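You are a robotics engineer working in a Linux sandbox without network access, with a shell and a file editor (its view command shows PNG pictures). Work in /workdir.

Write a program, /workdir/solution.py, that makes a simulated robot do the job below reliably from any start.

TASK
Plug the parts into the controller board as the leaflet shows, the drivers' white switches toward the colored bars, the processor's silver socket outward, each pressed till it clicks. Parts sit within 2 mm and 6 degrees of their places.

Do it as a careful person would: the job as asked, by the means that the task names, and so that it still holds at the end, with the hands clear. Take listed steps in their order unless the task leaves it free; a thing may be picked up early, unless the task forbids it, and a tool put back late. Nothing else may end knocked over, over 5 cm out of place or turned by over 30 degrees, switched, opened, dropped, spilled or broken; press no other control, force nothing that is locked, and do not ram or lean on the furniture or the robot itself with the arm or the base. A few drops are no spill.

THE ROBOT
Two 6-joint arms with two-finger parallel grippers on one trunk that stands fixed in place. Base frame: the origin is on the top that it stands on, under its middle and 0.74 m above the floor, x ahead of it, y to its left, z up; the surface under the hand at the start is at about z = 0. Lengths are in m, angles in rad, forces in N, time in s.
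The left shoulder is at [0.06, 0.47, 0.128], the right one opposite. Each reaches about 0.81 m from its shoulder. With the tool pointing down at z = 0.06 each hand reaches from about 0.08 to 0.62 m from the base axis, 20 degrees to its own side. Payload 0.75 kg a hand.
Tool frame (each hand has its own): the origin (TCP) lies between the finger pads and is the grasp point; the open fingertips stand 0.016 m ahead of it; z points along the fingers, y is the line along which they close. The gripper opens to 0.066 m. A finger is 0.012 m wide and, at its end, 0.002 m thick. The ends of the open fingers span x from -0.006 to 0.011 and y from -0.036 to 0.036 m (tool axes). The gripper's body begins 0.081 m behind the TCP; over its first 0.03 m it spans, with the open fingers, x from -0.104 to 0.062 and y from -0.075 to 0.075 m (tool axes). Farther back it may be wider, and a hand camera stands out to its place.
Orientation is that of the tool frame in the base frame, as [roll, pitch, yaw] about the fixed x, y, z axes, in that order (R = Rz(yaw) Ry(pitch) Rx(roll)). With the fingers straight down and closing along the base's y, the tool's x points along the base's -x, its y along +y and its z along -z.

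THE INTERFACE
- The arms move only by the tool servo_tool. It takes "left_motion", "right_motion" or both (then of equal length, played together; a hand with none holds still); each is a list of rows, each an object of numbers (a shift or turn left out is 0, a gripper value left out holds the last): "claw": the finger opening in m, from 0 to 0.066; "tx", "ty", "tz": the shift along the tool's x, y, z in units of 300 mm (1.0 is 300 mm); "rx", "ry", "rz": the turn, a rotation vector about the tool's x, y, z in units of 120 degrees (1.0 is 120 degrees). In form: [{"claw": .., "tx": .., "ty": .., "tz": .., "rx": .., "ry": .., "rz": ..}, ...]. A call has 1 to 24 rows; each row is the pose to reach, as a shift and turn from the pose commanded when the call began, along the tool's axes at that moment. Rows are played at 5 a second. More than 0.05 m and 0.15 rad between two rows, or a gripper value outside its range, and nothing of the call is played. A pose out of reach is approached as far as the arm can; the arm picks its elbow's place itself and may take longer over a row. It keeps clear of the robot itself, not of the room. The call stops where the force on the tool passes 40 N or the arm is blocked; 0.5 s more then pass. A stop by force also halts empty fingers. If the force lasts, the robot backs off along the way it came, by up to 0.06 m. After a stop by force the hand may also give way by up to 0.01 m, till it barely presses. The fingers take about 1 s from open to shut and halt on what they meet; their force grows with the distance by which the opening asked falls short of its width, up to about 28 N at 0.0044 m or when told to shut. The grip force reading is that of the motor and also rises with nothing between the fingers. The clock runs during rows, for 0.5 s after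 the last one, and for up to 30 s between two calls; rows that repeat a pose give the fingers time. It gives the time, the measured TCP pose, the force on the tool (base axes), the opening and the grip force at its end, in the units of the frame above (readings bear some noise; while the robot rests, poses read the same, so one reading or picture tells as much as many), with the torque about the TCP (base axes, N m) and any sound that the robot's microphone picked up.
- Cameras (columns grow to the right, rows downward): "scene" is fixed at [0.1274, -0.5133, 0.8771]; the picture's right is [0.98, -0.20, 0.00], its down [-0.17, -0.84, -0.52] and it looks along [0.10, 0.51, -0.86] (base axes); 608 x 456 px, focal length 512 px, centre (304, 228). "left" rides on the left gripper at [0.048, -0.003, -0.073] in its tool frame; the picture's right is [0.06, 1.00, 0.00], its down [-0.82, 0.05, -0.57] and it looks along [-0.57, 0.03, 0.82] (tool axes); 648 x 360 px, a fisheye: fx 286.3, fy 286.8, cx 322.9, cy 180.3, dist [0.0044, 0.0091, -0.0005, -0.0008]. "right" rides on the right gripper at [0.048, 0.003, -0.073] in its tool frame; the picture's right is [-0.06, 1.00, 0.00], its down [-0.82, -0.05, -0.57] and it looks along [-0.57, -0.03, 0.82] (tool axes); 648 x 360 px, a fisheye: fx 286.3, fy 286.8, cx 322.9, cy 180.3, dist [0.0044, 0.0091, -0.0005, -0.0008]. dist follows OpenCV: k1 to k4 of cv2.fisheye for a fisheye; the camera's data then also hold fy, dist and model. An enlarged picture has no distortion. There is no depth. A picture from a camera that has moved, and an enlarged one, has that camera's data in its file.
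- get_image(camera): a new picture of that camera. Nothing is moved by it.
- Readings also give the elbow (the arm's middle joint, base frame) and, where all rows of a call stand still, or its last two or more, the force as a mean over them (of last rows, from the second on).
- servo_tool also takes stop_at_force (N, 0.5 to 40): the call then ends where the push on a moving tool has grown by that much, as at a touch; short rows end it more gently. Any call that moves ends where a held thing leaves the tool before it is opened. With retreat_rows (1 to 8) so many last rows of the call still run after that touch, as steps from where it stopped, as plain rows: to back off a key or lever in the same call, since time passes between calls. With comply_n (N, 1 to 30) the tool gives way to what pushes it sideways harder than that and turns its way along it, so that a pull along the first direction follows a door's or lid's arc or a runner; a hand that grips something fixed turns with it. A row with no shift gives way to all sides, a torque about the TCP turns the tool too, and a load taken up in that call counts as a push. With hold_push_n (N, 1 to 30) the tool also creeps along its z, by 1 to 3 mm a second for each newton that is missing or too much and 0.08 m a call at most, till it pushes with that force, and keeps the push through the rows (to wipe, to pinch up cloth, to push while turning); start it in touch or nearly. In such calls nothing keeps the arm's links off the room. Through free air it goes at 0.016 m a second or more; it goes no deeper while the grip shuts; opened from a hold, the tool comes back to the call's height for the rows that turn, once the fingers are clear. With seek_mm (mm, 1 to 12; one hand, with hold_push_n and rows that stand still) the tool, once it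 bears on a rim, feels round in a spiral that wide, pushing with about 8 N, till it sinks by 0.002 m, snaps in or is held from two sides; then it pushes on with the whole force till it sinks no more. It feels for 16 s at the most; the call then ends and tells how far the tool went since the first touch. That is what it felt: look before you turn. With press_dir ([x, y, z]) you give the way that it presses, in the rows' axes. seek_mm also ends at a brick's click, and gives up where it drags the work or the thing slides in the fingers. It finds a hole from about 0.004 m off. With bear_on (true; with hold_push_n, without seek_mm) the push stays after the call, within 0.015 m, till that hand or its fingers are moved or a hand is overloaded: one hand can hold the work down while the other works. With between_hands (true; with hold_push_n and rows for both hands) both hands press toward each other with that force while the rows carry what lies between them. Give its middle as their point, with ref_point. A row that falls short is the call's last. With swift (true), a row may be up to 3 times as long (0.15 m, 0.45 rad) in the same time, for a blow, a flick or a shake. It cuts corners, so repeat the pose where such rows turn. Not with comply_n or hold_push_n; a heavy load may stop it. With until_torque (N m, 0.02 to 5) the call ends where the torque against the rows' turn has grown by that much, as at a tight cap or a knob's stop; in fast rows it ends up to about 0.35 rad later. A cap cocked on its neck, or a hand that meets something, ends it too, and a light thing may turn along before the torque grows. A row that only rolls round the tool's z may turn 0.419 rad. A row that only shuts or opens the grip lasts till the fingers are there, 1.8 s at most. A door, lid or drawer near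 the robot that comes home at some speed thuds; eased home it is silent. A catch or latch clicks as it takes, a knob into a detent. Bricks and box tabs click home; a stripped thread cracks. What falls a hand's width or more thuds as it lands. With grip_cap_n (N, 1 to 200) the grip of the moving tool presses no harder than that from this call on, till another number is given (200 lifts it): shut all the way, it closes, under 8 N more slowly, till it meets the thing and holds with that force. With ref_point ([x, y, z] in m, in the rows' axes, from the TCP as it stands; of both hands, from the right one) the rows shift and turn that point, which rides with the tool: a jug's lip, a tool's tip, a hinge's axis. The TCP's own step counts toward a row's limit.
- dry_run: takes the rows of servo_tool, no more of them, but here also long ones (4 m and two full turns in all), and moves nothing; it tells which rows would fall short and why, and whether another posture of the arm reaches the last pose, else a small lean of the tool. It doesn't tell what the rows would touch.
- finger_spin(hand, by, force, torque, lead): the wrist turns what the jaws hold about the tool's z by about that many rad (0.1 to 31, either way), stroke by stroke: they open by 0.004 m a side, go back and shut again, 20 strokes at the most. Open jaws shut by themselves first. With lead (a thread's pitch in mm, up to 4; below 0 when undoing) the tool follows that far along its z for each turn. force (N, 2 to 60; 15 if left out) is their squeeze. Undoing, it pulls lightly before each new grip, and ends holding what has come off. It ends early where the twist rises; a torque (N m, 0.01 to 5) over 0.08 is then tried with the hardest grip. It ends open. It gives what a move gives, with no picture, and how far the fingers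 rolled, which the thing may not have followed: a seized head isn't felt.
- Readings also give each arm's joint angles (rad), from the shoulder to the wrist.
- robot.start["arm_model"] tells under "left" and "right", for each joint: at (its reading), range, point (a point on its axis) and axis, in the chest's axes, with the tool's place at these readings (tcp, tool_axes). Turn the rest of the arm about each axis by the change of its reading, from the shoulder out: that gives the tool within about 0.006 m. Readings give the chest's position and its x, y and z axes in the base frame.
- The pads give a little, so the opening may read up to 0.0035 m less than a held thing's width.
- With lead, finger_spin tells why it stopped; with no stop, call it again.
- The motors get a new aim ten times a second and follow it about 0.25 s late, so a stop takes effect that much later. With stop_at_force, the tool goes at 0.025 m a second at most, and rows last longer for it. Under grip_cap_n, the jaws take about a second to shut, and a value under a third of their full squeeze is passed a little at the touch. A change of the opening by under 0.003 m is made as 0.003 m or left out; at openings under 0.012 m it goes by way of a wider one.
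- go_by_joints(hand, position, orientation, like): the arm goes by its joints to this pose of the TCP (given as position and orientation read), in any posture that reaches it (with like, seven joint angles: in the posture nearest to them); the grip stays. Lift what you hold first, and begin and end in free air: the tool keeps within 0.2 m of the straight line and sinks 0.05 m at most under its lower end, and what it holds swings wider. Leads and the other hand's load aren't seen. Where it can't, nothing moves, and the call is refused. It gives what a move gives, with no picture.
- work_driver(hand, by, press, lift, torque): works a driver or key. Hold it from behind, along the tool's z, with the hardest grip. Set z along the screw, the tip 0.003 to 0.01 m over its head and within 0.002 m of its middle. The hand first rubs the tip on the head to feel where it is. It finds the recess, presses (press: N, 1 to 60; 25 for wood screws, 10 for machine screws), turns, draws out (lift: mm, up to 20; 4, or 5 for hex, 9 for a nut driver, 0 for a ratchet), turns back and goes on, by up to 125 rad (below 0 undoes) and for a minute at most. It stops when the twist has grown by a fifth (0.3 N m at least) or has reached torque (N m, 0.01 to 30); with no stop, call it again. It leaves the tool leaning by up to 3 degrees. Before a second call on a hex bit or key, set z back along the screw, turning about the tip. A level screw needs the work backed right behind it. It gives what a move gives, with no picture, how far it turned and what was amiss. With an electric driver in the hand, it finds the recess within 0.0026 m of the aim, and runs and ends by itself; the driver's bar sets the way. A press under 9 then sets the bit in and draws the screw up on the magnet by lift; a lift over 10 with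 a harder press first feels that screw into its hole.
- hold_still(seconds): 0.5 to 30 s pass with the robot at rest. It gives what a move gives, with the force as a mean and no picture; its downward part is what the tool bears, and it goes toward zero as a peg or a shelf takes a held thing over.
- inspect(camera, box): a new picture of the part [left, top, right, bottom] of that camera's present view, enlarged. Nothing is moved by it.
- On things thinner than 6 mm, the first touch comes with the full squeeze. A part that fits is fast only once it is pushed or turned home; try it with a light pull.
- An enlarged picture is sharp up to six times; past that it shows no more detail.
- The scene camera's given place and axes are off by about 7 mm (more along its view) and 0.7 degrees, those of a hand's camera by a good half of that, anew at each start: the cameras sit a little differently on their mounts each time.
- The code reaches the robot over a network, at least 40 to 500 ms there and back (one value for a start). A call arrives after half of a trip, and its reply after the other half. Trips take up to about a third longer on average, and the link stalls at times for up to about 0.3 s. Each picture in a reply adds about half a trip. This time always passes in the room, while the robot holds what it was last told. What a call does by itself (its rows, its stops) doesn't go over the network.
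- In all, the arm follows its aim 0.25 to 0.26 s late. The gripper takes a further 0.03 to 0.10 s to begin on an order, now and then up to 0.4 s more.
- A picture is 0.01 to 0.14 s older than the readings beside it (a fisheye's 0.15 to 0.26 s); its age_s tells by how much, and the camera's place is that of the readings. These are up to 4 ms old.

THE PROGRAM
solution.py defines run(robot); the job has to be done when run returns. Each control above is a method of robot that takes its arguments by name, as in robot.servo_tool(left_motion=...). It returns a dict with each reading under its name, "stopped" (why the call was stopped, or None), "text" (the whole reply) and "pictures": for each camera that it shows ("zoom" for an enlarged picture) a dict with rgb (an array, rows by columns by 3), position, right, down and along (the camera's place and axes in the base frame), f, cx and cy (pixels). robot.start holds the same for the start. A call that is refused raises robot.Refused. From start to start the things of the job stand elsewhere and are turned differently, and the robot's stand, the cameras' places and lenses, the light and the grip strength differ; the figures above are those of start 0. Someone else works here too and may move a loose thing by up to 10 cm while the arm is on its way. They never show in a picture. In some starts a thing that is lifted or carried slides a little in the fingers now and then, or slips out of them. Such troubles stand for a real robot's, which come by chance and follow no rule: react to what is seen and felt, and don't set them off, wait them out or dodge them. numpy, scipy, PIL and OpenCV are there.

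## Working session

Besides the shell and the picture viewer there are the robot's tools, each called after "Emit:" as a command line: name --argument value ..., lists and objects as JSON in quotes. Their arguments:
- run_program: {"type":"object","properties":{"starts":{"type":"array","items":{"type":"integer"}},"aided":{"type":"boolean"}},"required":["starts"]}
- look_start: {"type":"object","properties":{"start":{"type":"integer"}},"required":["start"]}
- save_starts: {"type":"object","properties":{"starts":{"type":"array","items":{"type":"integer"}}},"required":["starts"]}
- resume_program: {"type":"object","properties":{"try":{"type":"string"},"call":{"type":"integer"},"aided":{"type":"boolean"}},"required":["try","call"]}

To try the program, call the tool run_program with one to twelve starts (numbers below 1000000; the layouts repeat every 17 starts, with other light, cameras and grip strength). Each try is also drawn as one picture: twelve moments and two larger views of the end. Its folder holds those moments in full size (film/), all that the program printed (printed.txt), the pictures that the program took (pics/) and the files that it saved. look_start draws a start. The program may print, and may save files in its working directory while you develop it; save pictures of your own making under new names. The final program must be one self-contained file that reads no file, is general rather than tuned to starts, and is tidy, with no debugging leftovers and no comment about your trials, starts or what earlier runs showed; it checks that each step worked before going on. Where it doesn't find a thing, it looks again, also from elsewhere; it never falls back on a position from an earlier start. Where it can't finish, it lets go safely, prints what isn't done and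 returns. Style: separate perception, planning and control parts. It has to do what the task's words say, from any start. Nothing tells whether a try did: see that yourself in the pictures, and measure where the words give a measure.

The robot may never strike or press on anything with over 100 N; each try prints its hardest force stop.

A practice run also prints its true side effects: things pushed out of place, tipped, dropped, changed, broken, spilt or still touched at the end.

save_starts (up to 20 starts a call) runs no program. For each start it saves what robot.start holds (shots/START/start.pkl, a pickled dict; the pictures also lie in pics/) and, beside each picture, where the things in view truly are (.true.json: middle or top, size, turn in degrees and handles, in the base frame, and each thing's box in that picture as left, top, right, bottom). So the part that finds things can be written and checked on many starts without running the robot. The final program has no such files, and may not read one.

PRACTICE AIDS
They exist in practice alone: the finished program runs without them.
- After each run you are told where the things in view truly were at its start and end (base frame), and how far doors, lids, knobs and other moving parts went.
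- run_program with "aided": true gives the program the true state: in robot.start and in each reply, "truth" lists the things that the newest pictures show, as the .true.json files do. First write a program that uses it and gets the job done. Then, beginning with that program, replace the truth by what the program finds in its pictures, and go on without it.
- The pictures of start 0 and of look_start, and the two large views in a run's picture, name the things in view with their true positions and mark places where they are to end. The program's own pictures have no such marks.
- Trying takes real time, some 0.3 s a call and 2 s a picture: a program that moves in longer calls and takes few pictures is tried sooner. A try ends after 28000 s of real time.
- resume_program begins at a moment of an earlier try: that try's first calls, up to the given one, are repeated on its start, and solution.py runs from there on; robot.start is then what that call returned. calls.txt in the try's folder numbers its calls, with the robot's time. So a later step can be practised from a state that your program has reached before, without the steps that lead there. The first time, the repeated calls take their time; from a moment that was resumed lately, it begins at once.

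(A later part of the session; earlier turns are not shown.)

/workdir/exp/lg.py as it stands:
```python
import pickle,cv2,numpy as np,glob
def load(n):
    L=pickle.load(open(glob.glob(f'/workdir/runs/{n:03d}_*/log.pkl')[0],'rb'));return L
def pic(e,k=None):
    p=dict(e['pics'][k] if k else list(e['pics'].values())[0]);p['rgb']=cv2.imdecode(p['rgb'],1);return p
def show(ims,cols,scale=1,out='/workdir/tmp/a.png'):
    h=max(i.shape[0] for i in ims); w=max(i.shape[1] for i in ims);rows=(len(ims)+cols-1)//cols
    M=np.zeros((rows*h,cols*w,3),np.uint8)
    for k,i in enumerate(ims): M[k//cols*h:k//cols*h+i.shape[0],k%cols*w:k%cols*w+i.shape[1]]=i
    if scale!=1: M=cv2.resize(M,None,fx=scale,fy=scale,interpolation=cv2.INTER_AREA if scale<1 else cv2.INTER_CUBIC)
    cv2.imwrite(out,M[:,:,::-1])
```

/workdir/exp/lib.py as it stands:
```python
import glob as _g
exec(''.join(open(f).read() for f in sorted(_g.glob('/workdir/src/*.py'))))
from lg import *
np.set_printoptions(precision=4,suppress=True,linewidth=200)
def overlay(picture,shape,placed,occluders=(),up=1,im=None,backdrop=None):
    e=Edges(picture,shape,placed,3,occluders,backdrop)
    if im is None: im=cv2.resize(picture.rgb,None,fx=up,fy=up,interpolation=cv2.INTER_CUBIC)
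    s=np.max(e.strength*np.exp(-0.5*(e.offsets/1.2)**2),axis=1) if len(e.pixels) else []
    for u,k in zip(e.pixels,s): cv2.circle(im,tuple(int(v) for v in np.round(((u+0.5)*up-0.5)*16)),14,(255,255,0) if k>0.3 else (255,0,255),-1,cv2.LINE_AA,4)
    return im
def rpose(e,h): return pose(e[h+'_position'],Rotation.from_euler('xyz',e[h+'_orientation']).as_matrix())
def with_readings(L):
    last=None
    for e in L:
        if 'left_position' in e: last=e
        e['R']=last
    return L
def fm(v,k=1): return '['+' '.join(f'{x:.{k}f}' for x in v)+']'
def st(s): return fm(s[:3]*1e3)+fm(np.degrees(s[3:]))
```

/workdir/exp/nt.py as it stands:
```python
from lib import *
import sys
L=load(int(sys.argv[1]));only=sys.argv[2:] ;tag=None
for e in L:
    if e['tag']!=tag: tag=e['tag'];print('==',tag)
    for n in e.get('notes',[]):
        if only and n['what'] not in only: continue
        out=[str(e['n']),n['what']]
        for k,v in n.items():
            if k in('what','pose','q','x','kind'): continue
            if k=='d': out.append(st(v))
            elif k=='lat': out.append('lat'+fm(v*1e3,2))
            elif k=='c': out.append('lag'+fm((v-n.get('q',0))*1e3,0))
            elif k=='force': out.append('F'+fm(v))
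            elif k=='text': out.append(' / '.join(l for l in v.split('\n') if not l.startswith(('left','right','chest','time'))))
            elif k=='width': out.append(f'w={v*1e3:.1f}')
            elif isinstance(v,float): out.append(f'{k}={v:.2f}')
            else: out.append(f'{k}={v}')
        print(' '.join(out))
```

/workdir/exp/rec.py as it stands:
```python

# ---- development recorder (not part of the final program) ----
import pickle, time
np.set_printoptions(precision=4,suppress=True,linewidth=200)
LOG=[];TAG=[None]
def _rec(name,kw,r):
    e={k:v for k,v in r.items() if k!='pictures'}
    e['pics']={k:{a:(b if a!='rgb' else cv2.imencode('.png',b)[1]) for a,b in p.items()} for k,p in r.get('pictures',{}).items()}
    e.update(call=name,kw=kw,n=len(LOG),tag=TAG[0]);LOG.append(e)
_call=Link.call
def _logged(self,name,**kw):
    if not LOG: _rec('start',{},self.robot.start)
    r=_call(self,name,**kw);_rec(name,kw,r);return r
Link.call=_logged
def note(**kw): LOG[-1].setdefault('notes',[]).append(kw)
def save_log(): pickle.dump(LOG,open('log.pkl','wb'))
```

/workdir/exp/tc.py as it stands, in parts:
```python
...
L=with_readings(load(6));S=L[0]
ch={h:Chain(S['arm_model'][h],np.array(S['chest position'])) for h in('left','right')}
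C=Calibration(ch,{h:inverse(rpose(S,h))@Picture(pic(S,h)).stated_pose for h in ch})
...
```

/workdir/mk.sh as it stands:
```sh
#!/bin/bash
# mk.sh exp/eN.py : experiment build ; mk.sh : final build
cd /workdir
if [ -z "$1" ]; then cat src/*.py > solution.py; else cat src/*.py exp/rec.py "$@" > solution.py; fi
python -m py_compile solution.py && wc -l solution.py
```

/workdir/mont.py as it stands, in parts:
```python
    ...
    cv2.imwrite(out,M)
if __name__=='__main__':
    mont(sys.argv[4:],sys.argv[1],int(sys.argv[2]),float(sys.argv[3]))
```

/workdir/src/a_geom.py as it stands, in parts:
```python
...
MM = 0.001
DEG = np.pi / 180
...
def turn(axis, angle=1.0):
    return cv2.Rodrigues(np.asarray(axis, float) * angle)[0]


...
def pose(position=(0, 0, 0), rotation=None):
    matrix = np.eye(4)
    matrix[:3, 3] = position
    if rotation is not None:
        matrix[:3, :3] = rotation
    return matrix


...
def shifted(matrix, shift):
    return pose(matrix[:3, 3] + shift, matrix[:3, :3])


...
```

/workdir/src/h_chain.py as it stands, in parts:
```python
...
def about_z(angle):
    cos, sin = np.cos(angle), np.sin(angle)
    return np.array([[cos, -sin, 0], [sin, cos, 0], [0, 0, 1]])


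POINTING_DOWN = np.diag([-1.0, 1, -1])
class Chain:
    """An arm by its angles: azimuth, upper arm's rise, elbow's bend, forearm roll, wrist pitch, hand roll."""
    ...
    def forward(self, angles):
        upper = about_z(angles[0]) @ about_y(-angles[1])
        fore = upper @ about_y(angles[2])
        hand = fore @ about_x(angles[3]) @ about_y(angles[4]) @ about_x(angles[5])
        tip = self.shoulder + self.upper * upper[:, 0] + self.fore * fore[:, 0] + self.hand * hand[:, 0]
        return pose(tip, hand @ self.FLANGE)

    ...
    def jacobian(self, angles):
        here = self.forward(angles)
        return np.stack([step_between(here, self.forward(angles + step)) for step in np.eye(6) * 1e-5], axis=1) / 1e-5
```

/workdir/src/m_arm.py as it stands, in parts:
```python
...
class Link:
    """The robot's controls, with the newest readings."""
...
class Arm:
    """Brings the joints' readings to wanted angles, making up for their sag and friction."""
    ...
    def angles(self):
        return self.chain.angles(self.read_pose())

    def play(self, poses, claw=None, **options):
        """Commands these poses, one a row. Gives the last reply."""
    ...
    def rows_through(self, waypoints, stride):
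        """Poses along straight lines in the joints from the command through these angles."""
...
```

View /workdir/runs/009_start2/film.png

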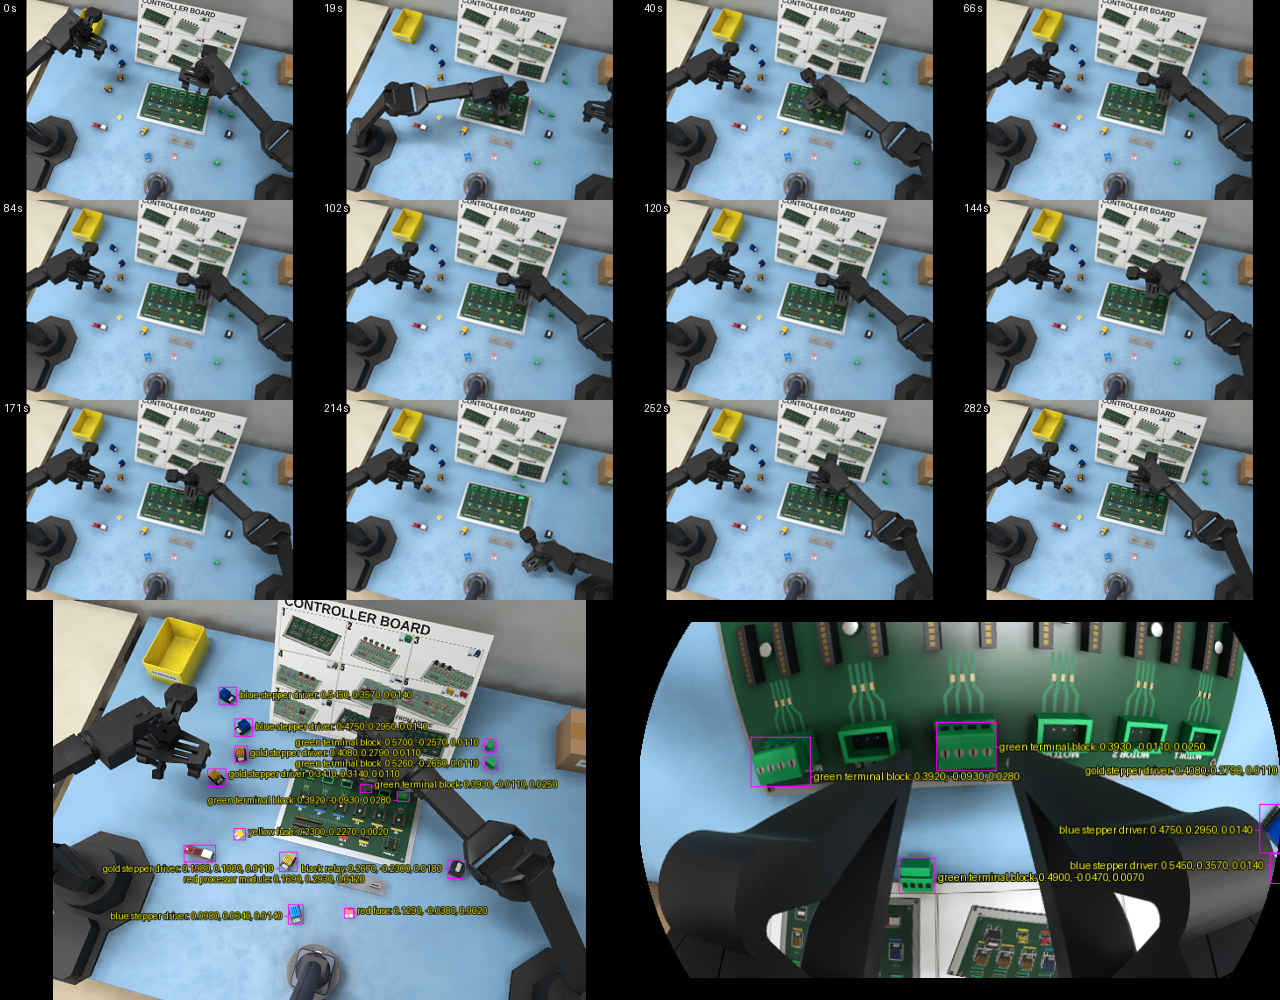

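```bash
cd /workdir/exp; mv nt.py notes.py; python notes.py 9
```

```text
4 board sup=0.86 [-13.6 0.2 3.9][-0.8 4.2 5.6]
6 board sup=0.56 [-3.1 1.0 0.8][0.6 0.5 0.1]
9 board sup=0.86 [0.1 2.1 -0.1][0.4 -0.4 -0.1]
12 board sup=0.86 [-15.3 -20.9 -1.1][-3.0 1.1 -1.0]
14 board sup=0.84 [-0.1 0.6 0.1][0.3 -0.1 0.0]
17 board sup=0.81 [-0.4 0.4 -0.3][-0.1 -0.1 -0.1]
== MOTOR 6
20 part sup=0.85 [0.0 0.0 -0.0][-0.2 0.5 0.0]
22 part sup=0.81 [0.0 0.0 -0.4][-0.3 0.1 0.0]
25 atgrip [0.9 0.7 5.6][0.5 -0.4 0.1]
27 held sup=0.76 [-0.4 -0.9 -0.1][-2.1 0.1 -0.1] w=12.7
29 held sup=0.82 [0.1 -0.1 -0.1][0.1 -0.1 0.1] w=12.7
31 held sup=0.81 [0.2 0.0 -0.4][-0.1 -0.0 -0.0] w=12.7
31 board sup=0.83 [-0.8 -1.1 -0.1][0.0 0.1 0.0]
33 fine k=0 lat[-0.81 0.30] [-1.0 0.1 -1.4][-0.0 0.2 0.1] lag[5 -8 1 1 4 -9]
34 fine k=1 lat[1.11 -0.25] [0.9 -0.4 -1.3][-0.2 -0.2 0.0] lag[1 2 -5 -1 1 4]
35 fine k=2 lat[-0.55 -0.51] [-0.8 -0.8 -2.0][-0.2 0.2 -0.3] lag[0 3 -1 0 -0 8]
36 fine k=3 lat[0.18 0.20] [-0.1 -0.1 -1.9][0.1 0.0 0.0] lag[0 3 -0 1 -2 7]
37 fine k=4 lat[-0.76 -1.13] [-1.0 -1.5 -2.1][-0.4 0.3 0.1] lag[1 2 -3 -1 6 5]
38 fine k=5 lat[-0.05 1.92] [-0.3 1.6 -1.9][0.4 0.1 0.1] lag[0 2 -3 6 -0 0]
39 fine k=6 lat[0.29 -1.75] [-0.0 -2.1 -2.2][-0.4 0.0 -0.1] lag[0 3 -1 -0 3 4]
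41 held sup=0.77 [-0.1 -0.4 0.4][0.9 0.1 -0.2] w=12.7
41 board sup=0.82 [-0.3 -0.3 0.2][0.1 0.2 -0.0]
41 fine k=0 lat[-0.34 -0.07] [-0.6 -0.4 -2.1][0.2 1.2 -0.2] lag[0 2 -2 0 1 6]
42 fine k=1 lat[1.51 -0.52] [1.2 -0.9 -2.2][0.1 0.8 -0.1] lag[0 3 -3 -2 -1 5]
43 fine k=2 lat[-1.33 -0.75] [-1.6 -1.1 -2.3][0.1 1.4 -0.1] lag[1 4 -2 -2 3 7]
44 fine k=3 lat[-1.20 1.11] [-1.6 0.7 -2.7][0.4 1.5 0.2] lag[1 1 -5 6 6 2]
45 fine k=4 lat[1.64 -0.34] [1.3 -0.8 -2.7][0.1 0.7 -0.1] lag[1 3 -1 -0 -1 5]
46 fine k=5 lat[-0.31 -1.12] [-0.6 -1.5 -2.5][-0.1 1.2 -0.1] lag[1 2 -4 -3 6 6]
47 fine k=6 lat[0.25 2.17] [-0.1 1.7 -2.8][0.8 1.1 -0.1] lag[0 3 -1 4 -5 5]
49 push [-0.2 -0.1 8.3][0.9 -0.4 -0.2] F[-7.2 -7.9 -0.9]  lag[0 -4 -2 -2 -7 -2]
50 push [-0.4 0.1 8.2][1.0 -0.3 -0.1] F[-4.3 -4.6 0.7]  lag[0 -9 -3 -3 -4 -0]
51 push [-1.4 1.1 8.0][1.2 -0.1 -0.1] F[-0.9 -1.2 1.9]  lag[0 -11 -1 -2 1 -1]
52 push [-1.1 1.1 7.5][1.2 -0.1 -0.1] F[-2.9 -4.2 3.6]  lag[1 -16 -3 -2 3 -0]
53 push [-1.1 1.1 7.4][1.2 -0.1 -0.2] F[-1.1 -1.0 7.7]  lag[1 -20 -4 -2 3 -2]
54 held sup=0.80 [0.1 0.2 -0.2][-0.6 -0.0 0.1] w=12.7
55 push2 [-0.8 0.8 7.4][0.6 -0.2 -0.2] F[-6.1 -6.3 6.9]  lag[0 -21 -0 -1 -4 -2]
56 push2 [-0.7 0.7 7.3][0.6 -0.3 -0.1] F[-5.4 -5.4 9.6]  lag[-0 -23 3 0 -9 -0]
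57 push2 [-0.7 0.7 7.3][0.6 -0.3 -0.1] F[-3.5 -4.3 13.1]  lag[-0 -26 5 0 -14 -0]
58 push2 [-0.7 0.7 7.3][0.6 -0.3 -0.1] F[-2.1 -2.6 15.9]  lag[-0 -28 8 0 -19 0]
59 push2 [-0.7 0.8 7.3][0.7 -0.3 -0.1] F[-2.6 -2.6 18.3]  lag[-1 -31 9 2 -22 -1]
60 push2 [-0.7 0.8 7.3][0.8 -0.3 -0.1] F[-2.7 -2.6 19.8]  lag[-1 -35 10 3 -25 -2]
61 push2 [-0.8 0.8 7.2][0.8 -0.2 -0.1] F[-4.1 -4.7 21.8]  lag[-1 -38 11 2 -28 -1]
62 push2 [-0.8 0.9 7.2][0.9 -0.2 -0.1] F[-4.1 -5.6 24.4]  lag[-1 -41 12 2 -32 -1]
63 push2 [-1.4 1.0 7.0][1.0 0.0 -0.1] F[-4.6 -5.9 25.8]  lag[-1 -44 13 2 -32 -1]
64 push2 [-2.7 1.1 6.9][1.2 0.3 -0.0] F[-7.0 -6.7 25.4]  lag[-3 -48 13 2 -30 -1]
65 push2 [-3.8 1.1 6.5][1.3 0.3 0.0] F[-6.2 -6.0 26.7]  lag[-5 -48 18 2 -34 -1]
66 push2 [-4.6 1.3 6.2][1.4 0.5 0.1] F[-7.4 -6.5 26.9]  lag[-5 -52 18 1 -33 0]
67 push2 [-5.4 1.1 6.0][1.5 0.7 0.1] F[-9.4 -9.0 29.2]  lag[-6 -55 18 1 -34 -1]
68 push2 [-6.6 1.3 5.7][1.5 0.8 0.1] F[-9.8 -9.4 29.9]  lag[-7 -56 23 -0 -36 -1]
69 held sup=0.38 [0.9 -0.1 -4.5][-0.0 -4.4 0.8] w=13.0
69 end [-5.6 1.1 10.2][1.5 5.2 -0.5] F[-9.8 -9.4 29.9]  lag[-7 -56 23 -0 -36 -1]
74 board sup=0.82 [0.1 0.2 -0.2][-0.0 0.0 -0.0]
74 seated sup=0.33 [-1.9 -2.4 -1.4][-1.0 4.4 1.7]
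== MOTOR 5
76 part sup=0.84 [0.0 0.0 -0.4][-0.6 0.1 -0.0]
78 part sup=0.81 [0.0 0.0 -0.6][-0.6 0.0 0.0]
81 atgrip [0.4 -0.1 -0.6][-0.3 -0.2 0.1]
83 held sup=0.68 [-0.3 -0.7 -0.1][0.6 -0.1 0.2] w=12.7
85 held sup=0.77 [0.0 -0.1 -0.1][0.3 -0.0 0.2] w=12.7
87 held sup=0.76 [0.2 0.0 -0.3][-0.0 -0.0 -0.3] w=12.7
87 board sup=0.81 [0.0 0.1 -0.3][0.1 -0.0 -0.0]
89 fine k=0 lat[1.15 0.02] [1.0 -0.2 -1.4][0.3 -0.1 -0.1] lag[4 18 8 3 -7 9]
90 fine k=1 lat[0.92 -0.39] [0.7 -0.6 -1.7][0.2 0.0 -0.3] lag[-0 6 0 0 0 9]
91 fine k=2 lat[0.94 1.88] [0.7 1.6 -1.9][0.7 0.1 -0.0] lag[-0 5 -2 2 -6 9]
92 fine k=3 lat[-0.96 -0.49] [-1.2 -0.8 -1.9][0.1 0.5 0.1] lag[-0 5 -0 4 -4 6]
93 fine k=4 lat[-0.97 -1.82] [-1.2 -2.1 -2.0][-0.2 0.5 0.1] lag[-0 6 1 3 4 5]
94 fine k=5 lat[0.79 0.97] [0.5 0.6 -2.4][0.5 0.1 -0.1] lag[-0 6 2 3 -3 7]
95 fine k=6 lat[-0.78 -1.54] [-1.1 -1.9 -2.5][-0.2 0.4 -0.2] lag[0 6 2 -0 4 12]
97 held sup=0.75 [0.2 0.0 -0.2][0.0 0.2 -0.1] w=12.7
97 board sup=0.80 [-0.2 -0.1 0.1][0.1 0.2 -0.0]
97 fine k=0 lat[1.32 2.06] [0.9 1.6 -3.1][1.0 0.2 0.0] lag[-0 5 1 1 -5 10]
98 fine k=1 lat[1.02 0.08] [0.6 -0.4 -3.5][0.5 0.3 -0.2] lag[0 7 2 0 -4 8]
99 fine k=2 lat[-0.39 -0.41] [-0.9 -1.0 -3.9][0.4 0.6 -0.1] lag[0 8 6 1 -4 9]
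100 fine k=3 lat[-0.98 0.09] [-1.5 -0.5 -3.9][0.4 0.8 0.1] lag[0 5 1 4 3 7]
101 fine k=4 lat[1.39 0.74] [1.0 0.3 -2.9][0.6 0.2 0.0] lag[0 6 -2 1 -1 7]
102 fine k=5 lat[-0.53 -0.36] [-0.9 -0.8 -3.2][0.3 0.7 -0.1] lag[0 5 -2 2 2 9]
103 fine k=6 lat[1.02 0.91] [0.6 0.4 -3.4][0.6 0.3 0.3] lag[1 5 -1 1 -5 5]
105 push [-1.9 3.3 10.7][1.0 -0.1 0.2] F[-0.5 -0.8 1.9]  lag[-0 -9 -0 2 0 2]
106 push [-1.6 3.1 9.0][0.8 -0.3 0.2] F[-4.4 -7.2 1.4]  lag[0 -8 3 1 -3 3]
107 push [-1.6 3.1 9.0][0.8 -0.3 0.2] F[-6.7 -8.3 2.9]  lag[0 -12 3 1 -3 3]
108 push [-1.6 3.1 9.0][0.8 -0.3 0.2] F[-4.7 -6.3 5.9]  lag[0 -16 3 1 -3 3]
109 push [-1.6 3.1 9.0][0.7 -0.6 0.2] F[-6.9 -8.3 7.5]  lag[-0 -16 11 2 -11 1]
110 push [-1.6 3.1 9.0][0.7 -0.6 0.2] F[-1.5 -2.2 11.0]  lag[-0 -20 11 2 -11 1]
111 held sup=0.73 [-0.1 0.1 0.1][-0.2 -0.1 0.2] w=12.7
112 push2 [-1.7 3.1 8.8][0.5 -0.4 -0.0] F[-0.2 0.2 13.1]  lag[-0 -22 15 1 -16 1]
113 push2 [-1.9 3.2 8.8][0.5 -0.3 -0.0] F[0.1 1.0 16.4]  lag[0 -24 17 0 -20 2]
114 push2 [-2.1 3.7 8.9][0.7 -0.2 0.0] F[1.2 1.2 17.0]  lag[-0 -28 16 2 -19 2]
115 push2 [-2.6 4.1 8.9][0.8 -0.0 0.1] F[1.4 1.3 19.1]  lag[0 -31 17 2 -19 3]
116 push2 [-2.8 4.6 8.7][0.9 0.1 -0.0] F[0.3 0.4 20.7]  lag[1 -33 21 1 -22 3]
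117 push2 [-3.3 4.9 8.6][1.0 0.2 -0.0] F[-0.4 -0.5 20.3]  lag[1 -35 23 1 -24 3]
118 push2 [-3.4 5.1 8.7][1.1 0.3 0.1] F[0.2 0.3 22.8]  lag[1 -39 22 2 -24 4]
119 push2 [-3.7 4.7 8.9][1.2 0.4 -0.0] F[-0.9 -0.8 23.2]  lag[-1 -44 21 2 -26 1]
120 push2 [-4.2 5.2 8.9][1.3 0.5 0.0] F[-0.9 -1.0 25.0]  lag[-0 -45 26 2 -29 2]
121 push2 [-5.0 5.8 8.7][1.5 0.8 0.0] F[1.4 0.2 27.4]  lag[-0 -50 24 2 -26 2]
122 push2 [-5.5 6.2 8.7][1.6 0.9 0.0] F[-1.4 -2.0 27.9]  lag[-1 -52 26 2 -27 2]
123 push2 [-6.3 6.8 8.8][1.8 1.1 0.1] F[-1.6 -0.8 29.9]  lag[-1 -55 28 2 -27 3]
124 push2 [-6.9 7.2 8.7][1.9 1.3 0.1] F[-1.1 -1.2 31.8]  lag[-0 -57 30 1 -28 3]
125 held sup=0.74 [0.6 0.3 -0.4][-1.1 1.7 -0.1] w=13.0
125 end [-6.3 6.9 9.1][0.8 -0.4 0.1] F[-1.1 -1.2 31.8]  lag[-0 -57 30 1 -28 3]
130 board sup=0.79 [-0.0 -0.1 -0.0][0.0 0.1 0.1]
130 seated sup=0.31 [1.6 -0.8 1.3][-3.7 -6.4 -0.1]
== MOTOR 4
132 part sup=0.84 [0.0 0.0 0.3][-0.4 0.6 0.0]
134 part sup=0.83 [0.0 0.0 -0.4][-0.6 0.5 0.0]
137 atgrip [-0.3 -0.7 -1.5][-0.4 0.1 0.3]
139 held sup=0.73 [0.1 0.0 -0.4][0.0 -0.1 -0.1] w=19.8
141 held sup=0.75 [-0.0 0.0 -0.0][-0.1 -0.2 -0.0] w=19.8
143 held sup=0.81 [0.1 -0.0 -0.1][0.1 -0.1 -0.0] w=19.8
143 board sup=0.86 [0.2 -0.2 -0.0][-0.1 0.0 0.0]
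145 fine k=0 lat[0.26 0.74] [0.1 0.6 -1.1][0.1 -0.2 0.0] lag[-3 22 12 -4 -7 -10]
146 fine k=1 lat[0.56 0.57] [0.4 0.3 -1.6][0.0 -0.3 -0.1] lag[1 8 4 2 -3 6]
147 fine k=2 lat[1.14 0.54] [0.8 0.1 -2.7][0.0 -0.4 -0.1] lag[1 9 9 0 -13 7]
148 fine k=3 lat[-2.85 -2.02] [-3.3 -2.5 -3.7][-0.8 0.6 -0.0] lag[1 6 7 3 4 9]
149 fine k=4 lat[1.81 1.44] [1.4 0.9 -3.5][0.3 -0.6 0.1] lag[1 10 14 2 -11 5]
150 fine k=5 lat[-0.35 -0.52] [-0.8 -1.1 -3.7][-0.4 -0.0 -0.0] lag[1 7 8 1 -4 7]
151 fine k=6 lat[-0.68 0.63] [-1.1 0.1 -3.6][0.0 0.0 0.2] lag[1 10 13 6 -8 3]
153 held sup=0.79 [0.0 0.0 0.0][-0.1 0.0 -0.2] w=19.8
153 board sup=0.83 [0.2 0.1 -0.3][-0.0 0.1 -0.0]
153 fine k=0 lat[1.81 -0.60] [1.6 -0.9 -2.3][-0.4 -0.5 -0.4] lag[1 9 6 -1 -4 7]
154 fine k=1 lat[0.01 0.36] [-0.4 -0.2 -3.5][-0.2 0.1 -0.4] lag[1 7 4 5 -1 9]
155 fine k=2 lat[2.00 0.56] [1.8 0.3 -2.0][-0.1 -0.5 0.2] lag[1 7 -1 -1 -4 7]
156 fine k=3 lat[-0.94 -1.02] [-1.3 -1.5 -3.1][-0.6 0.3 0.1] lag[1 6 -0 -1 1 6]
157 fine k=4 lat[-0.03 1.68] [-0.5 1.1 -4.0][0.2 0.0 0.1] lag[0 9 10 5 -13 4]
158 fine k=5 lat[-0.08 -1.27] [-0.5 -1.8 -3.7][-0.7 0.0 -0.3] lag[1 5 2 -0 -2 10]
159 fine k=6 lat[0.10 0.41] [-0.1 0.1 -2.0][-0.2 -0.1 0.2] lag[1 7 -2 0 -1 7]
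161 push [1.7 1.2 8.0][0.2 0.1 -0.1] F[-7.1 -8.3 0.0]  lag[0 -3 7 0 -2 -4]
162 push [1.2 1.1 7.8][0.2 0.3 -0.1] F[1.6 3.5 4.4]  lag[1 -9 3 -1 3 -3]
163 push [0.9 0.4 7.3][0.0 0.2 -0.1] F[-8.2 -8.9 2.7]  lag[-0 -11 5 -3 1 -5]
164 push [0.5 -0.6 2.7][-0.0 -0.1 0.0] F[-1.5 -1.3 1.8]  lag[-3 -6 6 0 3 -5]
165 held sup=0.70 [0.4 -0.0 0.3][0.0 1.9 0.0] w=19.8
166 push2 [0.6 -0.9 1.6][-2.0 -0.1 -0.0] F[0.2 1.5 3.5]  lag[-2 -6 9 -2 -1 -4]
167 push2 [0.2 -0.6 1.5][-2.0 -0.1 -0.0] F[3.0 6.1 7.5]  lag[-2 -6 16 -2 -7 -4]
168 push2 [-0.0 -0.4 1.5][-1.9 0.1 -0.0] F[6.7 9.0 10.6]  lag[-2 -11 14 -2 -5 -4]
169 push2 [-0.0 -0.4 1.5][-1.9 0.1 -0.0] F[5.8 8.6 11.0]  lag[-2 -12 19 -2 -11 -4]
170 push2 [-0.1 -0.4 1.5][-1.8 0.2 0.1] F[4.2 6.6 12.2]  lag[-3 -17 15 -1 -10 -3]
171 push2 [-0.1 -0.4 1.5][-1.8 0.3 0.1] F[4.4 6.4 14.4]  lag[-2 -21 14 -3 -11 -2]
172 push2 [-0.1 -0.4 1.4][-1.6 0.4 0.1] F[2.9 5.3 15.0]  lag[-2 -26 11 -2 -10 -2]
173 push2 [-0.1 -0.4 1.4][-1.6 0.4 0.1] F[2.6 3.9 17.6]  lag[-2 -28 15 -2 -16 -2]
174 push2 [-0.1 -0.4 1.5][-1.6 0.5 0.0] F[1.7 2.7 18.0]  lag[-2 -33 11 -3 -15 -2]
175 push2 [0.1 -0.9 0.5][-1.6 0.5 0.0] F[-1.1 0.7 19.6]  lag[-2 -36 9 -4 -17 -2]
176 push2 [0.1 -0.8 0.6][-1.6 0.5 0.1] F[-2.1 -3.0 20.8]  lag[-2 -37 14 -3 -23 -1]
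177 push2 [0.1 -0.9 0.5][-1.6 0.5 0.1] F[-1.3 -1.0 22.3]  lag[-2 -39 17 -3 -27 -1]
178 push2 [0.1 -0.8 0.5][-1.6 0.6 0.2] F[-1.1 -1.3 24.0]  lag[-2 -42 17 -3 -29 -0]
179 push2 [0.1 -0.7 0.5][-1.6 0.7 0.2] F[-2.2 -1.7 25.8]  lag[-2 -46 17 -4 -32 0]
180 held sup=0.71 [-0.3 -0.2 -0.3][0.5 -1.8 0.1] w=19.8
180 end [0.2 -0.4 0.8][0.2 0.2 0.0] F[-2.2 -1.7 25.8]  lag[-2 -46 17 -4 -32 0]
185 board sup=0.83 [0.2 0.1 -0.1][-0.0 0.1 -0.0]
185 seated sup=0.77 [0.1 -0.5 0.6][-1.2 -0.4 -0.2]
```

```bash
cd /workdir/exp; python - <<'EOF'
from lib import *
L=load(9)
keys=set(L[3]);
for e in L:
    if e['call']!='servo_tool': continue
    ex=[l for l in e['text'].split('\n') if not l.startswith(('left','right','chest','time'))]
    nk=set(e)-keys-{'notes'}
    if ex or nk: print(e['n'],ex,{k:e[k] for k in nk})
print(L[175]['text'])
EOF
rm -f ../tmp/a.png; python - <<'EOF'
from lib import *
L=load(9)
show([pic(L[n])['rgb'][::-1,::-1] for n in (41,54,69,74,165,185)],3,0.7)
EOF
```

```text
2 [] {"right joints allow a turn about the tool's z of": [2.618, -3.491]}
11 [] {"right joints allow a turn about the tool's z of": [1.92, -4.014]}
13 [] {"right joints allow a turn about the tool's z of": [0.698, -5.236]}
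15 [] {"right joints allow a turn about the tool's z of": [2.793, -3.142]}
16 [] {"right joints allow a turn about the tool's z of": [3.491, -2.443]}
18 [] {"right joints allow a turn about the tool's z of": [2.443, -3.491]}
19 [] {"right joints allow a turn about the tool's z of": [2.967, -2.967]}
21 [] {"right joints allow a turn about the tool's z of": [3.316, -2.793]}
23 [] {"right joints allow a turn about the tool's z of": [3.316, -2.793]}
24 [] {"right joints allow a turn about the tool's z of": [3.316, -2.793]}
25 [] {"right joints allow a turn about the tool's z of": [3.316, -2.793]}
26 [] {"right joints allow a turn about the tool's z of": [3.316, -2.793]}
28 [] {"right joints allow a turn about the tool's z of": [3.316, -2.793]}
30 [] {"right joints allow a turn about the tool's z of": [3.665, -2.269]}
32 [] {"right joints allow a turn about the tool's z of": [3.665, -2.269]}
33 [] {"right joints allow a turn about the tool's z of": [3.665, -2.269]}
34 [] {"right joints allow a turn about the tool's z of": [3.665, -2.269]}
35 [] {"right joints allow a turn about the tool's z of": [3.665, -2.269]}
36 [] {"right joints allow a turn about the tool's z of": [3.665, -2.269]}
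37 [] {"right joints allow a turn about the tool's z of": [3.665, -2.269]}
38 [] {"right joints allow a turn about the tool's z of": [3.665, -2.269]}
39 [] {"right joints allow a turn about the tool's z of": [3.665, -2.269]}
40 [] {"right joints allow a turn about the tool's z of": [3.665, -2.269]}
42 [] {"right joints allow a turn about the tool's z of": [3.665, -2.269]}
43 [] {"right joints allow a turn about the tool's z of": [3.665, -2.269]}
44 [] {"right joints allow a turn about the tool's z of": [3.665, -2.269]}
45 [] {"right joints allow a turn about the tool's z of": [3.665, -2.269]}
46 [] {"right joints allow a turn about the tool's z of": [3.665, -2.269]}
47 [] {"right joints allow a turn about the tool's z of": [3.665, -2.269]}
48 [] {"right joints allow a turn about the tool's z of": [3.665, -2.269]}
49 [] {"right joints allow a turn about the tool's z of": [3.665, -2.269]}
50 [] {"right joints allow a turn about the tool's z of": [3.665, -2.269]}
51 [] {"right joints allow a turn about the tool's z of": [3.665, -2.269]}
52 [] {"right joints allow a turn about the tool's z of": [3.665, -2.269]}
53 [] {"right joints allow a turn about the tool's z of": [3.665, -2.269]}
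55 [] {"right joints allow a turn about the tool's z of": [3.665, -2.269]}
56 [] {"right joints allow a turn about the tool's z of": [3.665, -2.269]}
57 [] {"right joints allow a turn about the tool's z of": [3.665, -2.269]}
58 [] {"right joints allow a turn about the tool's z of": [3.665, -2.269]}
59 [] {"right joints allow a turn about the tool's z of": [3.665, -2.269]}
60 [] {"right joints allow a turn about the tool's z of": [3.665, -2.269]}
61 [] {"right joints allow a turn about the tool's z of": [3.665, -2.269]}
62 [] {"right joints allow a turn about the tool's z of": [3.665, -2.269]}
63 [] {"right joints allow a turn about the tool's z of": [3.665, -2.269]}
64 [] {"right joints allow a turn about the tool's z of": [3.665, -2.269]}
65 [] {"right joints allow a turn about the tool's z of": [3.665, -2.269]}
66 [] {"right joints allow a turn about the tool's z of": [3.665, -2.269]}
67 [] {"right joints allow a turn about the tool's z of": [3.665, -2.269]}
68 [] {"right joints allow a turn about the tool's z of": [3.665, -2.269]}
70 [] {"right joints allow a turn about the tool's z of": [3.665, -2.269]}
71 [] {"right joints allow a turn about the tool's z of": [3.665, -2.269]}
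72 [] {"right joints allow a turn about the tool's z of": [3.665, -2.269]}
73 [] {"right joints allow a turn about the tool's z of": [3.665, -2.269]}
75 [] {"right joints allow a turn about the tool's z of": [2.967, -2.967]}
77 [] {"right joints allow a turn about the tool's z of": [4.014, -1.92]}
79 [] {"right joints allow a turn about the tool's z of": [4.014, -1.92]}
80 [] {"right joints allow a turn about the tool's z of": [4.014, -1.92]}
81 [] {"right joints allow a turn about the tool's z of": [4.014, -1.92]}
82 [] {"right joints allow a turn about the tool's z of": [4.014, -1.92]}
84 [] {"right joints allow a turn about the tool's z of": [4.014, -1.92]}
86 [] {"right joints allow a turn about the tool's z of": [3.665, -2.269]}
88 [] {"right joints allow a turn about the tool's z of": [3.665, -2.269]}
89 [] {"right joints allow a turn about the tool's z of": [3.665, -2.269]}
90 [] {"right joints allow a turn about the tool's z of": [3.665, -2.269]}
91 [] {"right joints allow a turn about the tool's z of": [3.665, -2.269]}
92 [] {"right joints allow a turn about the tool's z of": [3.665, -2.269]}
93 [] {"right joints allow a turn about the tool's z of": [3.665, -2.269]}
94 [] {"right joints allow a turn about the tool's z of": [3.665, -2.269]}
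95 [] {"right joints allow a turn about the tool's z of": [3.665, -2.269]}
96 [] {"right joints allow a turn about the tool's z of": [3.665, -2.269]}
98 [] {"right joints allow a turn about the tool's z of": [3.665, -2.269]}
99 [] {"right joints allow a turn about the tool's z of": [3.665, -2.269]}
100 [] {"right joints allow a turn about the tool's z of": [3.665, -2.269]}
101 [] {"right joints allow a turn about the tool's z of": [3.665, -2.269]}
102 [] {"right joints allow a turn about the tool's z of": [3.665, -2.269]}
103 [] {"right joints allow a turn about the tool's z of": [3.665, -2.269]}
104 [] {"right joints allow a turn about the tool's z of": [3.665, -2.269]}
105 [] {"right joints allow a turn about the tool's z of": [3.665, -2.269]}
106 [] {"right joints allow a turn about the tool's z of": [3.665, -2.269]}
107 [] {"right joints allow a turn about the tool's z of": [3.665, -2.269]}
108 [] {"right joints allow a turn about the tool's z of": [3.665, -2.269]}
109 [] {"right joints allow a turn about the tool's z of": [3.665, -2.269]}
110 [] {"right joints allow a turn about the tool's z of": [3.665, -2.269]}
112 [] {"right joints allow a turn about the tool's z of": [3.665, -2.269]}
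113 [] {"right joints allow a turn about the tool's z of": [3.665, -2.269]}
114 [] {"right joints allow a turn about the tool's z of": [3.665, -2.269]}
115 [] {"right joints allow a turn about the tool's z of": [3.665, -2.269]}
116 [] {"right joints allow a turn about the tool's z of": [3.665, -2.269]}
117 [] {"right joints allow a turn about the tool's z of": [3.665, -2.269]}
118 [] {"right joints allow a turn about the tool's z of": [3.665, -2.269]}
119 [] {"right joints allow a turn about the tool's z of": [3.665, -2.269]}
120 [] {"right joints allow a turn about the tool's z of": [3.665, -2.269]}
121 [] {"right joints allow a turn about the tool's z of": [3.665, -2.269]}
122 [] {"right joints allow a turn about the tool's z of": [3.665, -2.269]}
123 [] {"right joints allow a turn about the tool's z of": [3.665, -2.269]}
124 [] {"right joints allow a turn about the tool's z of": [3.665, -2.269]}
126 [] {"right joints allow a turn about the tool's z of": [3.665, -2.269]}
127 [] {"right joints allow a turn about the tool's z of": [3.665, -2.269]}
128 [] {"right joints allow a turn about the tool's z of": [3.665, -2.269]}
129 [] {"right joints allow a turn about the tool's z of": [3.665, -2.269]}
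131 [] {"right joints allow a turn about the tool's z of": [2.967, -2.967]}
133 [] {"right joints allow a turn about the tool's z of": [2.618, -3.316]}
135 [] {"right joints allow a turn about the tool's z of": [2.618, -3.316]}
136 [] {"right joints allow a turn about the tool's z of": [2.618, -3.316]}
137 [] {"right joints allow a turn about the tool's z of": [2.618, -3.316]}
138 [] {"right joints allow a turn about the tool's z of": [2.618, -3.316]}
140 [] {"right joints allow a turn about the tool's z of": [2.618, -3.316]}
142 [] {"right joints allow a turn about the tool's z of": [2.094, -3.84]}
144 [] {"right joints allow a turn about the tool's z of": [2.094, -3.84]}
145 [] {"right joints allow a turn about the tool's z of": [2.094, -3.84]}
146 [] {"right joints allow a turn about the tool's z of": [2.094, -3.84]}
147 [] {"right joints allow a turn about the tool's z of": [2.094, -3.84]}
148 [] {"right joints allow a turn about the tool's z of": [2.094, -3.84]}
149 [] {"right joints allow a turn about the tool's z of": [2.094, -3.84]}
150 [] {"right joints allow a turn about the tool's z of": [2.094, -3.84]}
151 [] {"right joints allow a turn about the tool's z of": [2.094, -3.84]}
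152 [] {"right joints allow a turn about the tool's z of": [2.094, -3.84]}
154 [] {"right joints allow a turn about the tool's z of": [2.094, -3.84]}
155 [] {"right joints allow a turn about the tool's z of": [2.094, -3.84]}
156 [] {"right joints allow a turn about the tool's z of": [2.094, -3.84]}
157 [] {"right joints allow a turn about the tool's z of": [2.094, -3.84]}
158 [] {"right joints allow a turn about the tool's z of": [2.094, -3.84]}
159 [] {"right joints allow a turn about the tool's z of": [2.094, -3.84]}
160 [] {"right joints allow a turn about the tool's z of": [2.094, -3.84]}
161 [] {"right joints allow a turn about the tool's z of": [2.094, -3.84]}
162 [] {"right joints allow a turn about the tool's z of": [2.094, -3.84]}
163 [] {"right joints allow a turn about the tool's z of": [2.094, -3.84]}
164 [] {"right joints allow a turn about the tool's z of": [2.094, -3.84]}
166 [] {"right joints allow a turn about the tool's z of": [2.094, -3.84]}
167 [] {"right joints allow a turn about the tool's z of": [2.094, -3.84]}
168 [] {"right joints allow a turn about the tool's z of": [2.094, -3.84]}
169 [] {"right joints allow a turn about the tool's z of": [2.094, -3.84]}
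170 [] {"right joints allow a turn about the tool's z of": [2.094, -3.84]}
171 [] {"right joints allow a turn about the tool's z of": [2.094, -3.84]}
172 [] {"right joints allow a turn about the tool's z of": [2.094, -3.84]}
173 [] {"right joints allow a turn about the tool's z of": [2.094, -3.84]}
174 [] {"right joints allow a turn about the tool's z of": [2.094, -3.84]}
175 ['heard: snap'] {'heard': 'snap', "right joints allow a turn about the tool's z of": [2.094, -3.84]}
176 [] {"right joints allow a turn about the tool's z of": [2.094, -3.84]}
177 [] {"right joints allow a turn about the tool's z of": [2.094, -3.84]}
178 [] {"right joints allow a turn about the tool's z of": [2.094, -3.84]}
179 [] {"right joints allow a turn about the tool's z of": [2.094, -3.84]}
181 [] {"right joints allow a turn about the tool's z of": [2.094, -3.84]}
182 [] {"right joints allow a turn about the tool's z of": [2.094, -3.84]}
183 [] {"right joints allow a turn about the tool's z of": [2.094, -3.84]}
184 [] {"right joints allow a turn about the tool's z of": [2.094, -3.84]}
time_s: 271.3
left_position: [0.2873, 0.3407, 0.1528]
left_orientation: [-3.098, -0.054, -3.063]
left_force: [-0.9, -0.3, -1.6]
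left_mean force: [-0.5, 0.08, 0.14]
left_torque: [-0.02, 0.0, -0.02]
left_width: 0.066
left_finger_force: 0.0
left_joint angles: [0.468, -0.271, 0.0, 2.115, 0.068, 1.321, 0.529]
left_elbow: [0.04, 0.4801, 0.4332]
right_position: [0.4002, -0.0181, 0.0406]
right_orientation: [-3.1, -0.031, -3.124]
right_force: [-1.1, 0.7, 19.6]
right_mean force: [0.02, 0.59, 19.17]
right_torque: [-0.34, 0.29, -0.06]
right_width: 0.0198
right_finger_force: 33.0
right_joint angles: [0.925, 0.935, 0.0, 0.696, 0.0, 1.562, 0.906]
right_elbow: [0.2258, -0.2492, 0.2582]
right joints allow a turn about the tool's z of: [2.094, -3.84]
chest position: [-0.0001, 0.0001, 0.1279]
chest axes: [[1.0, 0.0, 0.0002], [0.0, 1.0, 0.0], [-0.0002, 0.0, 1.0]]
heard: snap
```

View /workdir/tmp/a.png

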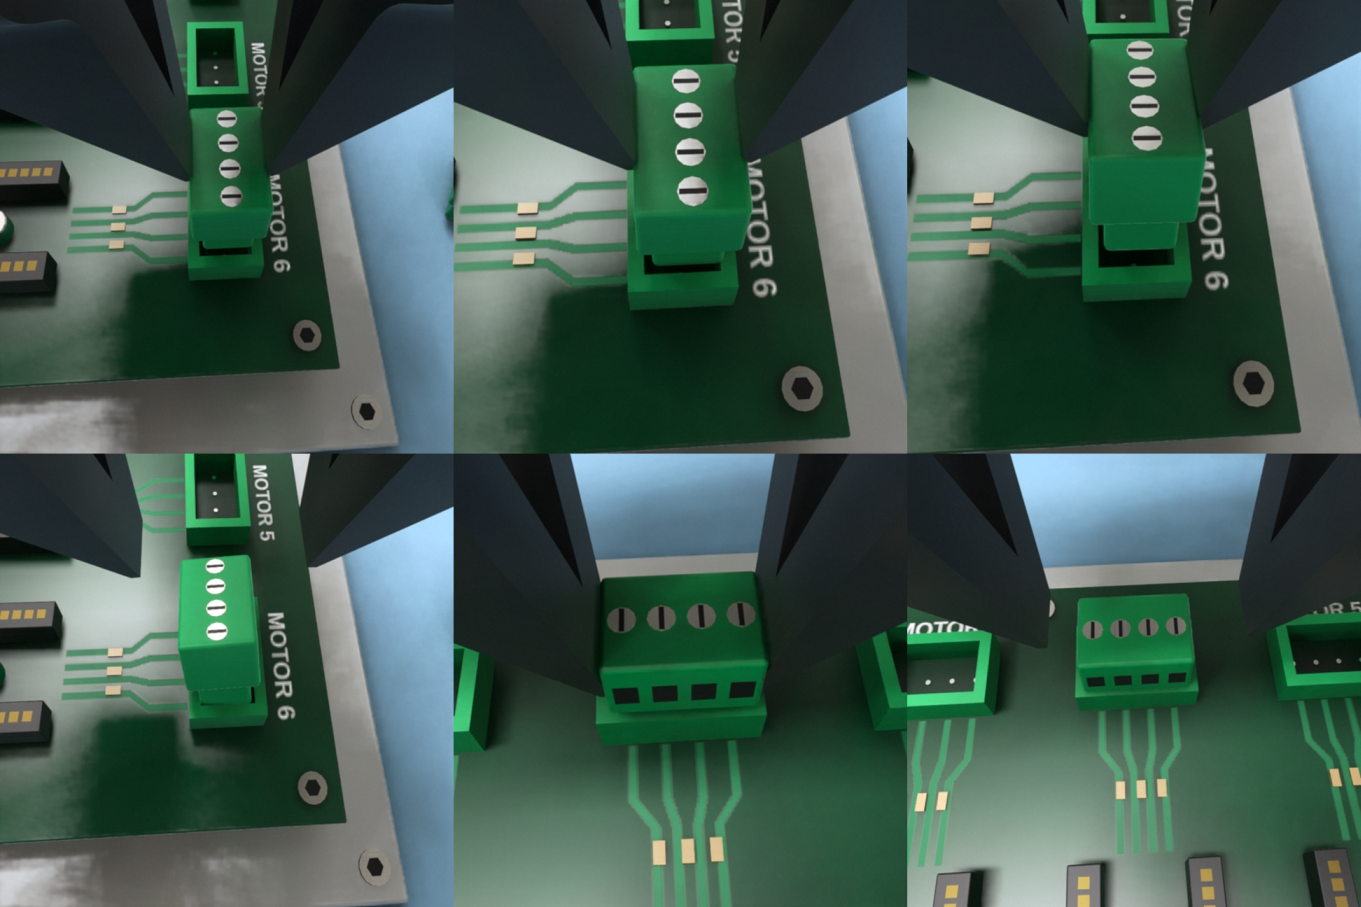

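```bash
cd /workdir/exp
rm -f ../tmp/a.png; cat > tq.py <<'EOF'
from lib import *
import matplotlib;matplotlib.use('Agg');import matplotlib.pyplot as plt
def track(L,h):
    S=L[0];ch=Chain(S['arm_model'][h],np.array(S['chest position']));cmd=rpose(S,h);out=[]
    for e in L[1:]:
        if e['call']=='servo_tool' and h+'_motion' in e['kw']:
            r=e['kw'][h+'_motion'][-1];cmd=cmd@pose(np.array([r['tx'],r['ty'],r['tz']])*0.3,turn(np.array([r['rx'],r['ry'],r['rz']])*120*DEG))
            if e['stopped']: cmd=rpose(e,h)
            q=ch.angles(rpose(e,h));W=np.r_[e.get(h+'_mean force',e[h+'_force']),e[h+'_torque']]
            out.append((e['n'],q,ch.angles(cmd),-ch.jacobian(q).T@W))
    return [np.array(v) for v in zip(*out)]
if __name__=='__main__':
    fig,ax=plt.subplots(2,6,figsize=(18,7))
    for row,n in enumerate((7,9)):
        N,q,c,t=track(load(n),'right')
        for j in range(6): ax[row,j].plot((c-q)[:,j]*1e3,t[:,j],'.');ax[row,j].grid();ax[row,j].set_title(f'run{n} j{j}')
    plt.tight_layout();plt.savefig('../tmp/a.png',dpi=80)
EOF
python tq.py
```

```text
Traceback (most recent call last):
  File "/workdir/exp/tq.py", line 2, in <module>
    import matplotlib;matplotlib.use('Agg');import matplotlib.pyplot as plt
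    ^^^^^^^^^^^^^^^^^
ModuleNotFoundError: No module named 'matplotlib'
```

View /workdir/tmp/a.png

```text
The path /workdir/tmp/a.png does not exist. Please provide a valid path.
```

```bash
cd /workdir/exp; cat >> lg.py <<'EOF'
def scatter(x,y,title='',size=300,line=False):
    im=np.full((size,size,3),255,np.uint8);x=np.asarray(x,float);y=np.asarray(y,float)
    lo=np.array([x.min(),y.min()]);hi=np.array([x.max(),y.max()])+1e-9
    f=lambda a,b:(int(20+(a-lo[0])/(hi[0]-lo[0])*(size-30)),int(size-20-(b-lo[1])/(hi[1]-lo[1])*(size-45)))
    cv2.line(im,f(0,lo[1]),f(0,hi[1]),(200,200,200));cv2.line(im,f(lo[0],0),f(hi[0],0),(200,200,200))
    for k,(a,b) in enumerate(zip(x,y)):
        cv2.circle(im,f(a,b),2,(200,0,0),-1)
        if line and k: cv2.line(im,f(x[k-1],y[k-1]),f(a,b),(0,0,200))
    cv2.putText(im,f'{title} y {lo[1]:.2f}..{hi[1]:.2f}',(4,14),0,0.45,(0,0,0));cv2.putText(im,f'x {lo[0]:.1f}..{hi[0]:.1f}',(4,size-4),0,0.45,(0,0,0));return im
EOF
sed -i '/matplotlib/d;/^if __name__/,$d' tq.py; cat >> tq.py <<'EOF'
if __name__=='__main__':
    ims=[]
    for n in (7,9):
        N,q,c,t=track(load(n),'right')
        ims+=[scatter((c-q)[:,j]*1e3,t[:,j],f'run{n} j{j}',260) for j in range(6)]
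    show(ims,6)
EOF
python tq.py
```

```text
(no output)
```

View /workdir/tmp/a.png

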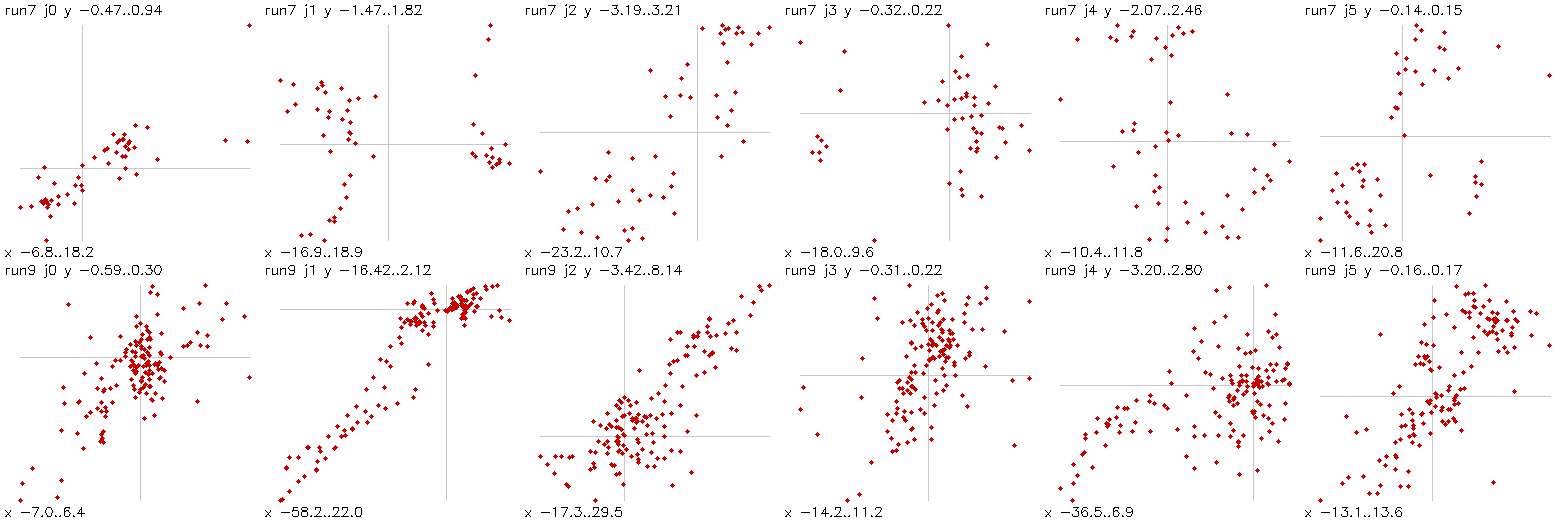

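```bash
cd /workdir; cat > exp/e7.py <<'EOF'
def run(robot):
    link=Link(robot);A={s:Arm(link,s) for s in('left','right')};R=A['right']
    def go(a,T,claw=None):
        q=a.chain.angles(T);ps=a.rows_through([q],0.04);return a.play(ps+ps[-1:]*4,claw)
    try:
        go(A['left'],pose([0.3,0.4,0.25],POINTING_DOWN))
        T=pose([0.33,-0.03,0.075],about_z(0.3)@POINTING_DOWN);go(R,T);q0=R.chain.angles(T)
        for j in range(6):
            TAG[0]=f'j{j}'
            for v in list(range(1,15))+list(range(13,-1,-1)):
                q=q0.copy();q[j]+=v*0.002*(1.5 if j==1 else 1);R.play([R.chain.forward(q)]*2)
        for k,ax in enumerate(np.eye(3)):
            TAG[0]=f'c{k}'
            for v in list(range(1,17))+list(range(15,-1,-1)): R.play([shifted(T,ax*v*0.0006)]*2)
        TAG[0]='rep'
        for d in (0,0,0,0.3,0.6,0.9,1.2,1.5,1.8,2.1):
            G=shifted(T,[d*MM,0,0]);R.play([shifted(G,np.array([-6,6,8])*MM*s) for s in(1,1,1,1,0.75,0.5,0.25,0,0,0,0)])
    finally: save_log()
EOF
./mk.sh exp/e7.py
```

```text
835 solution.py
```

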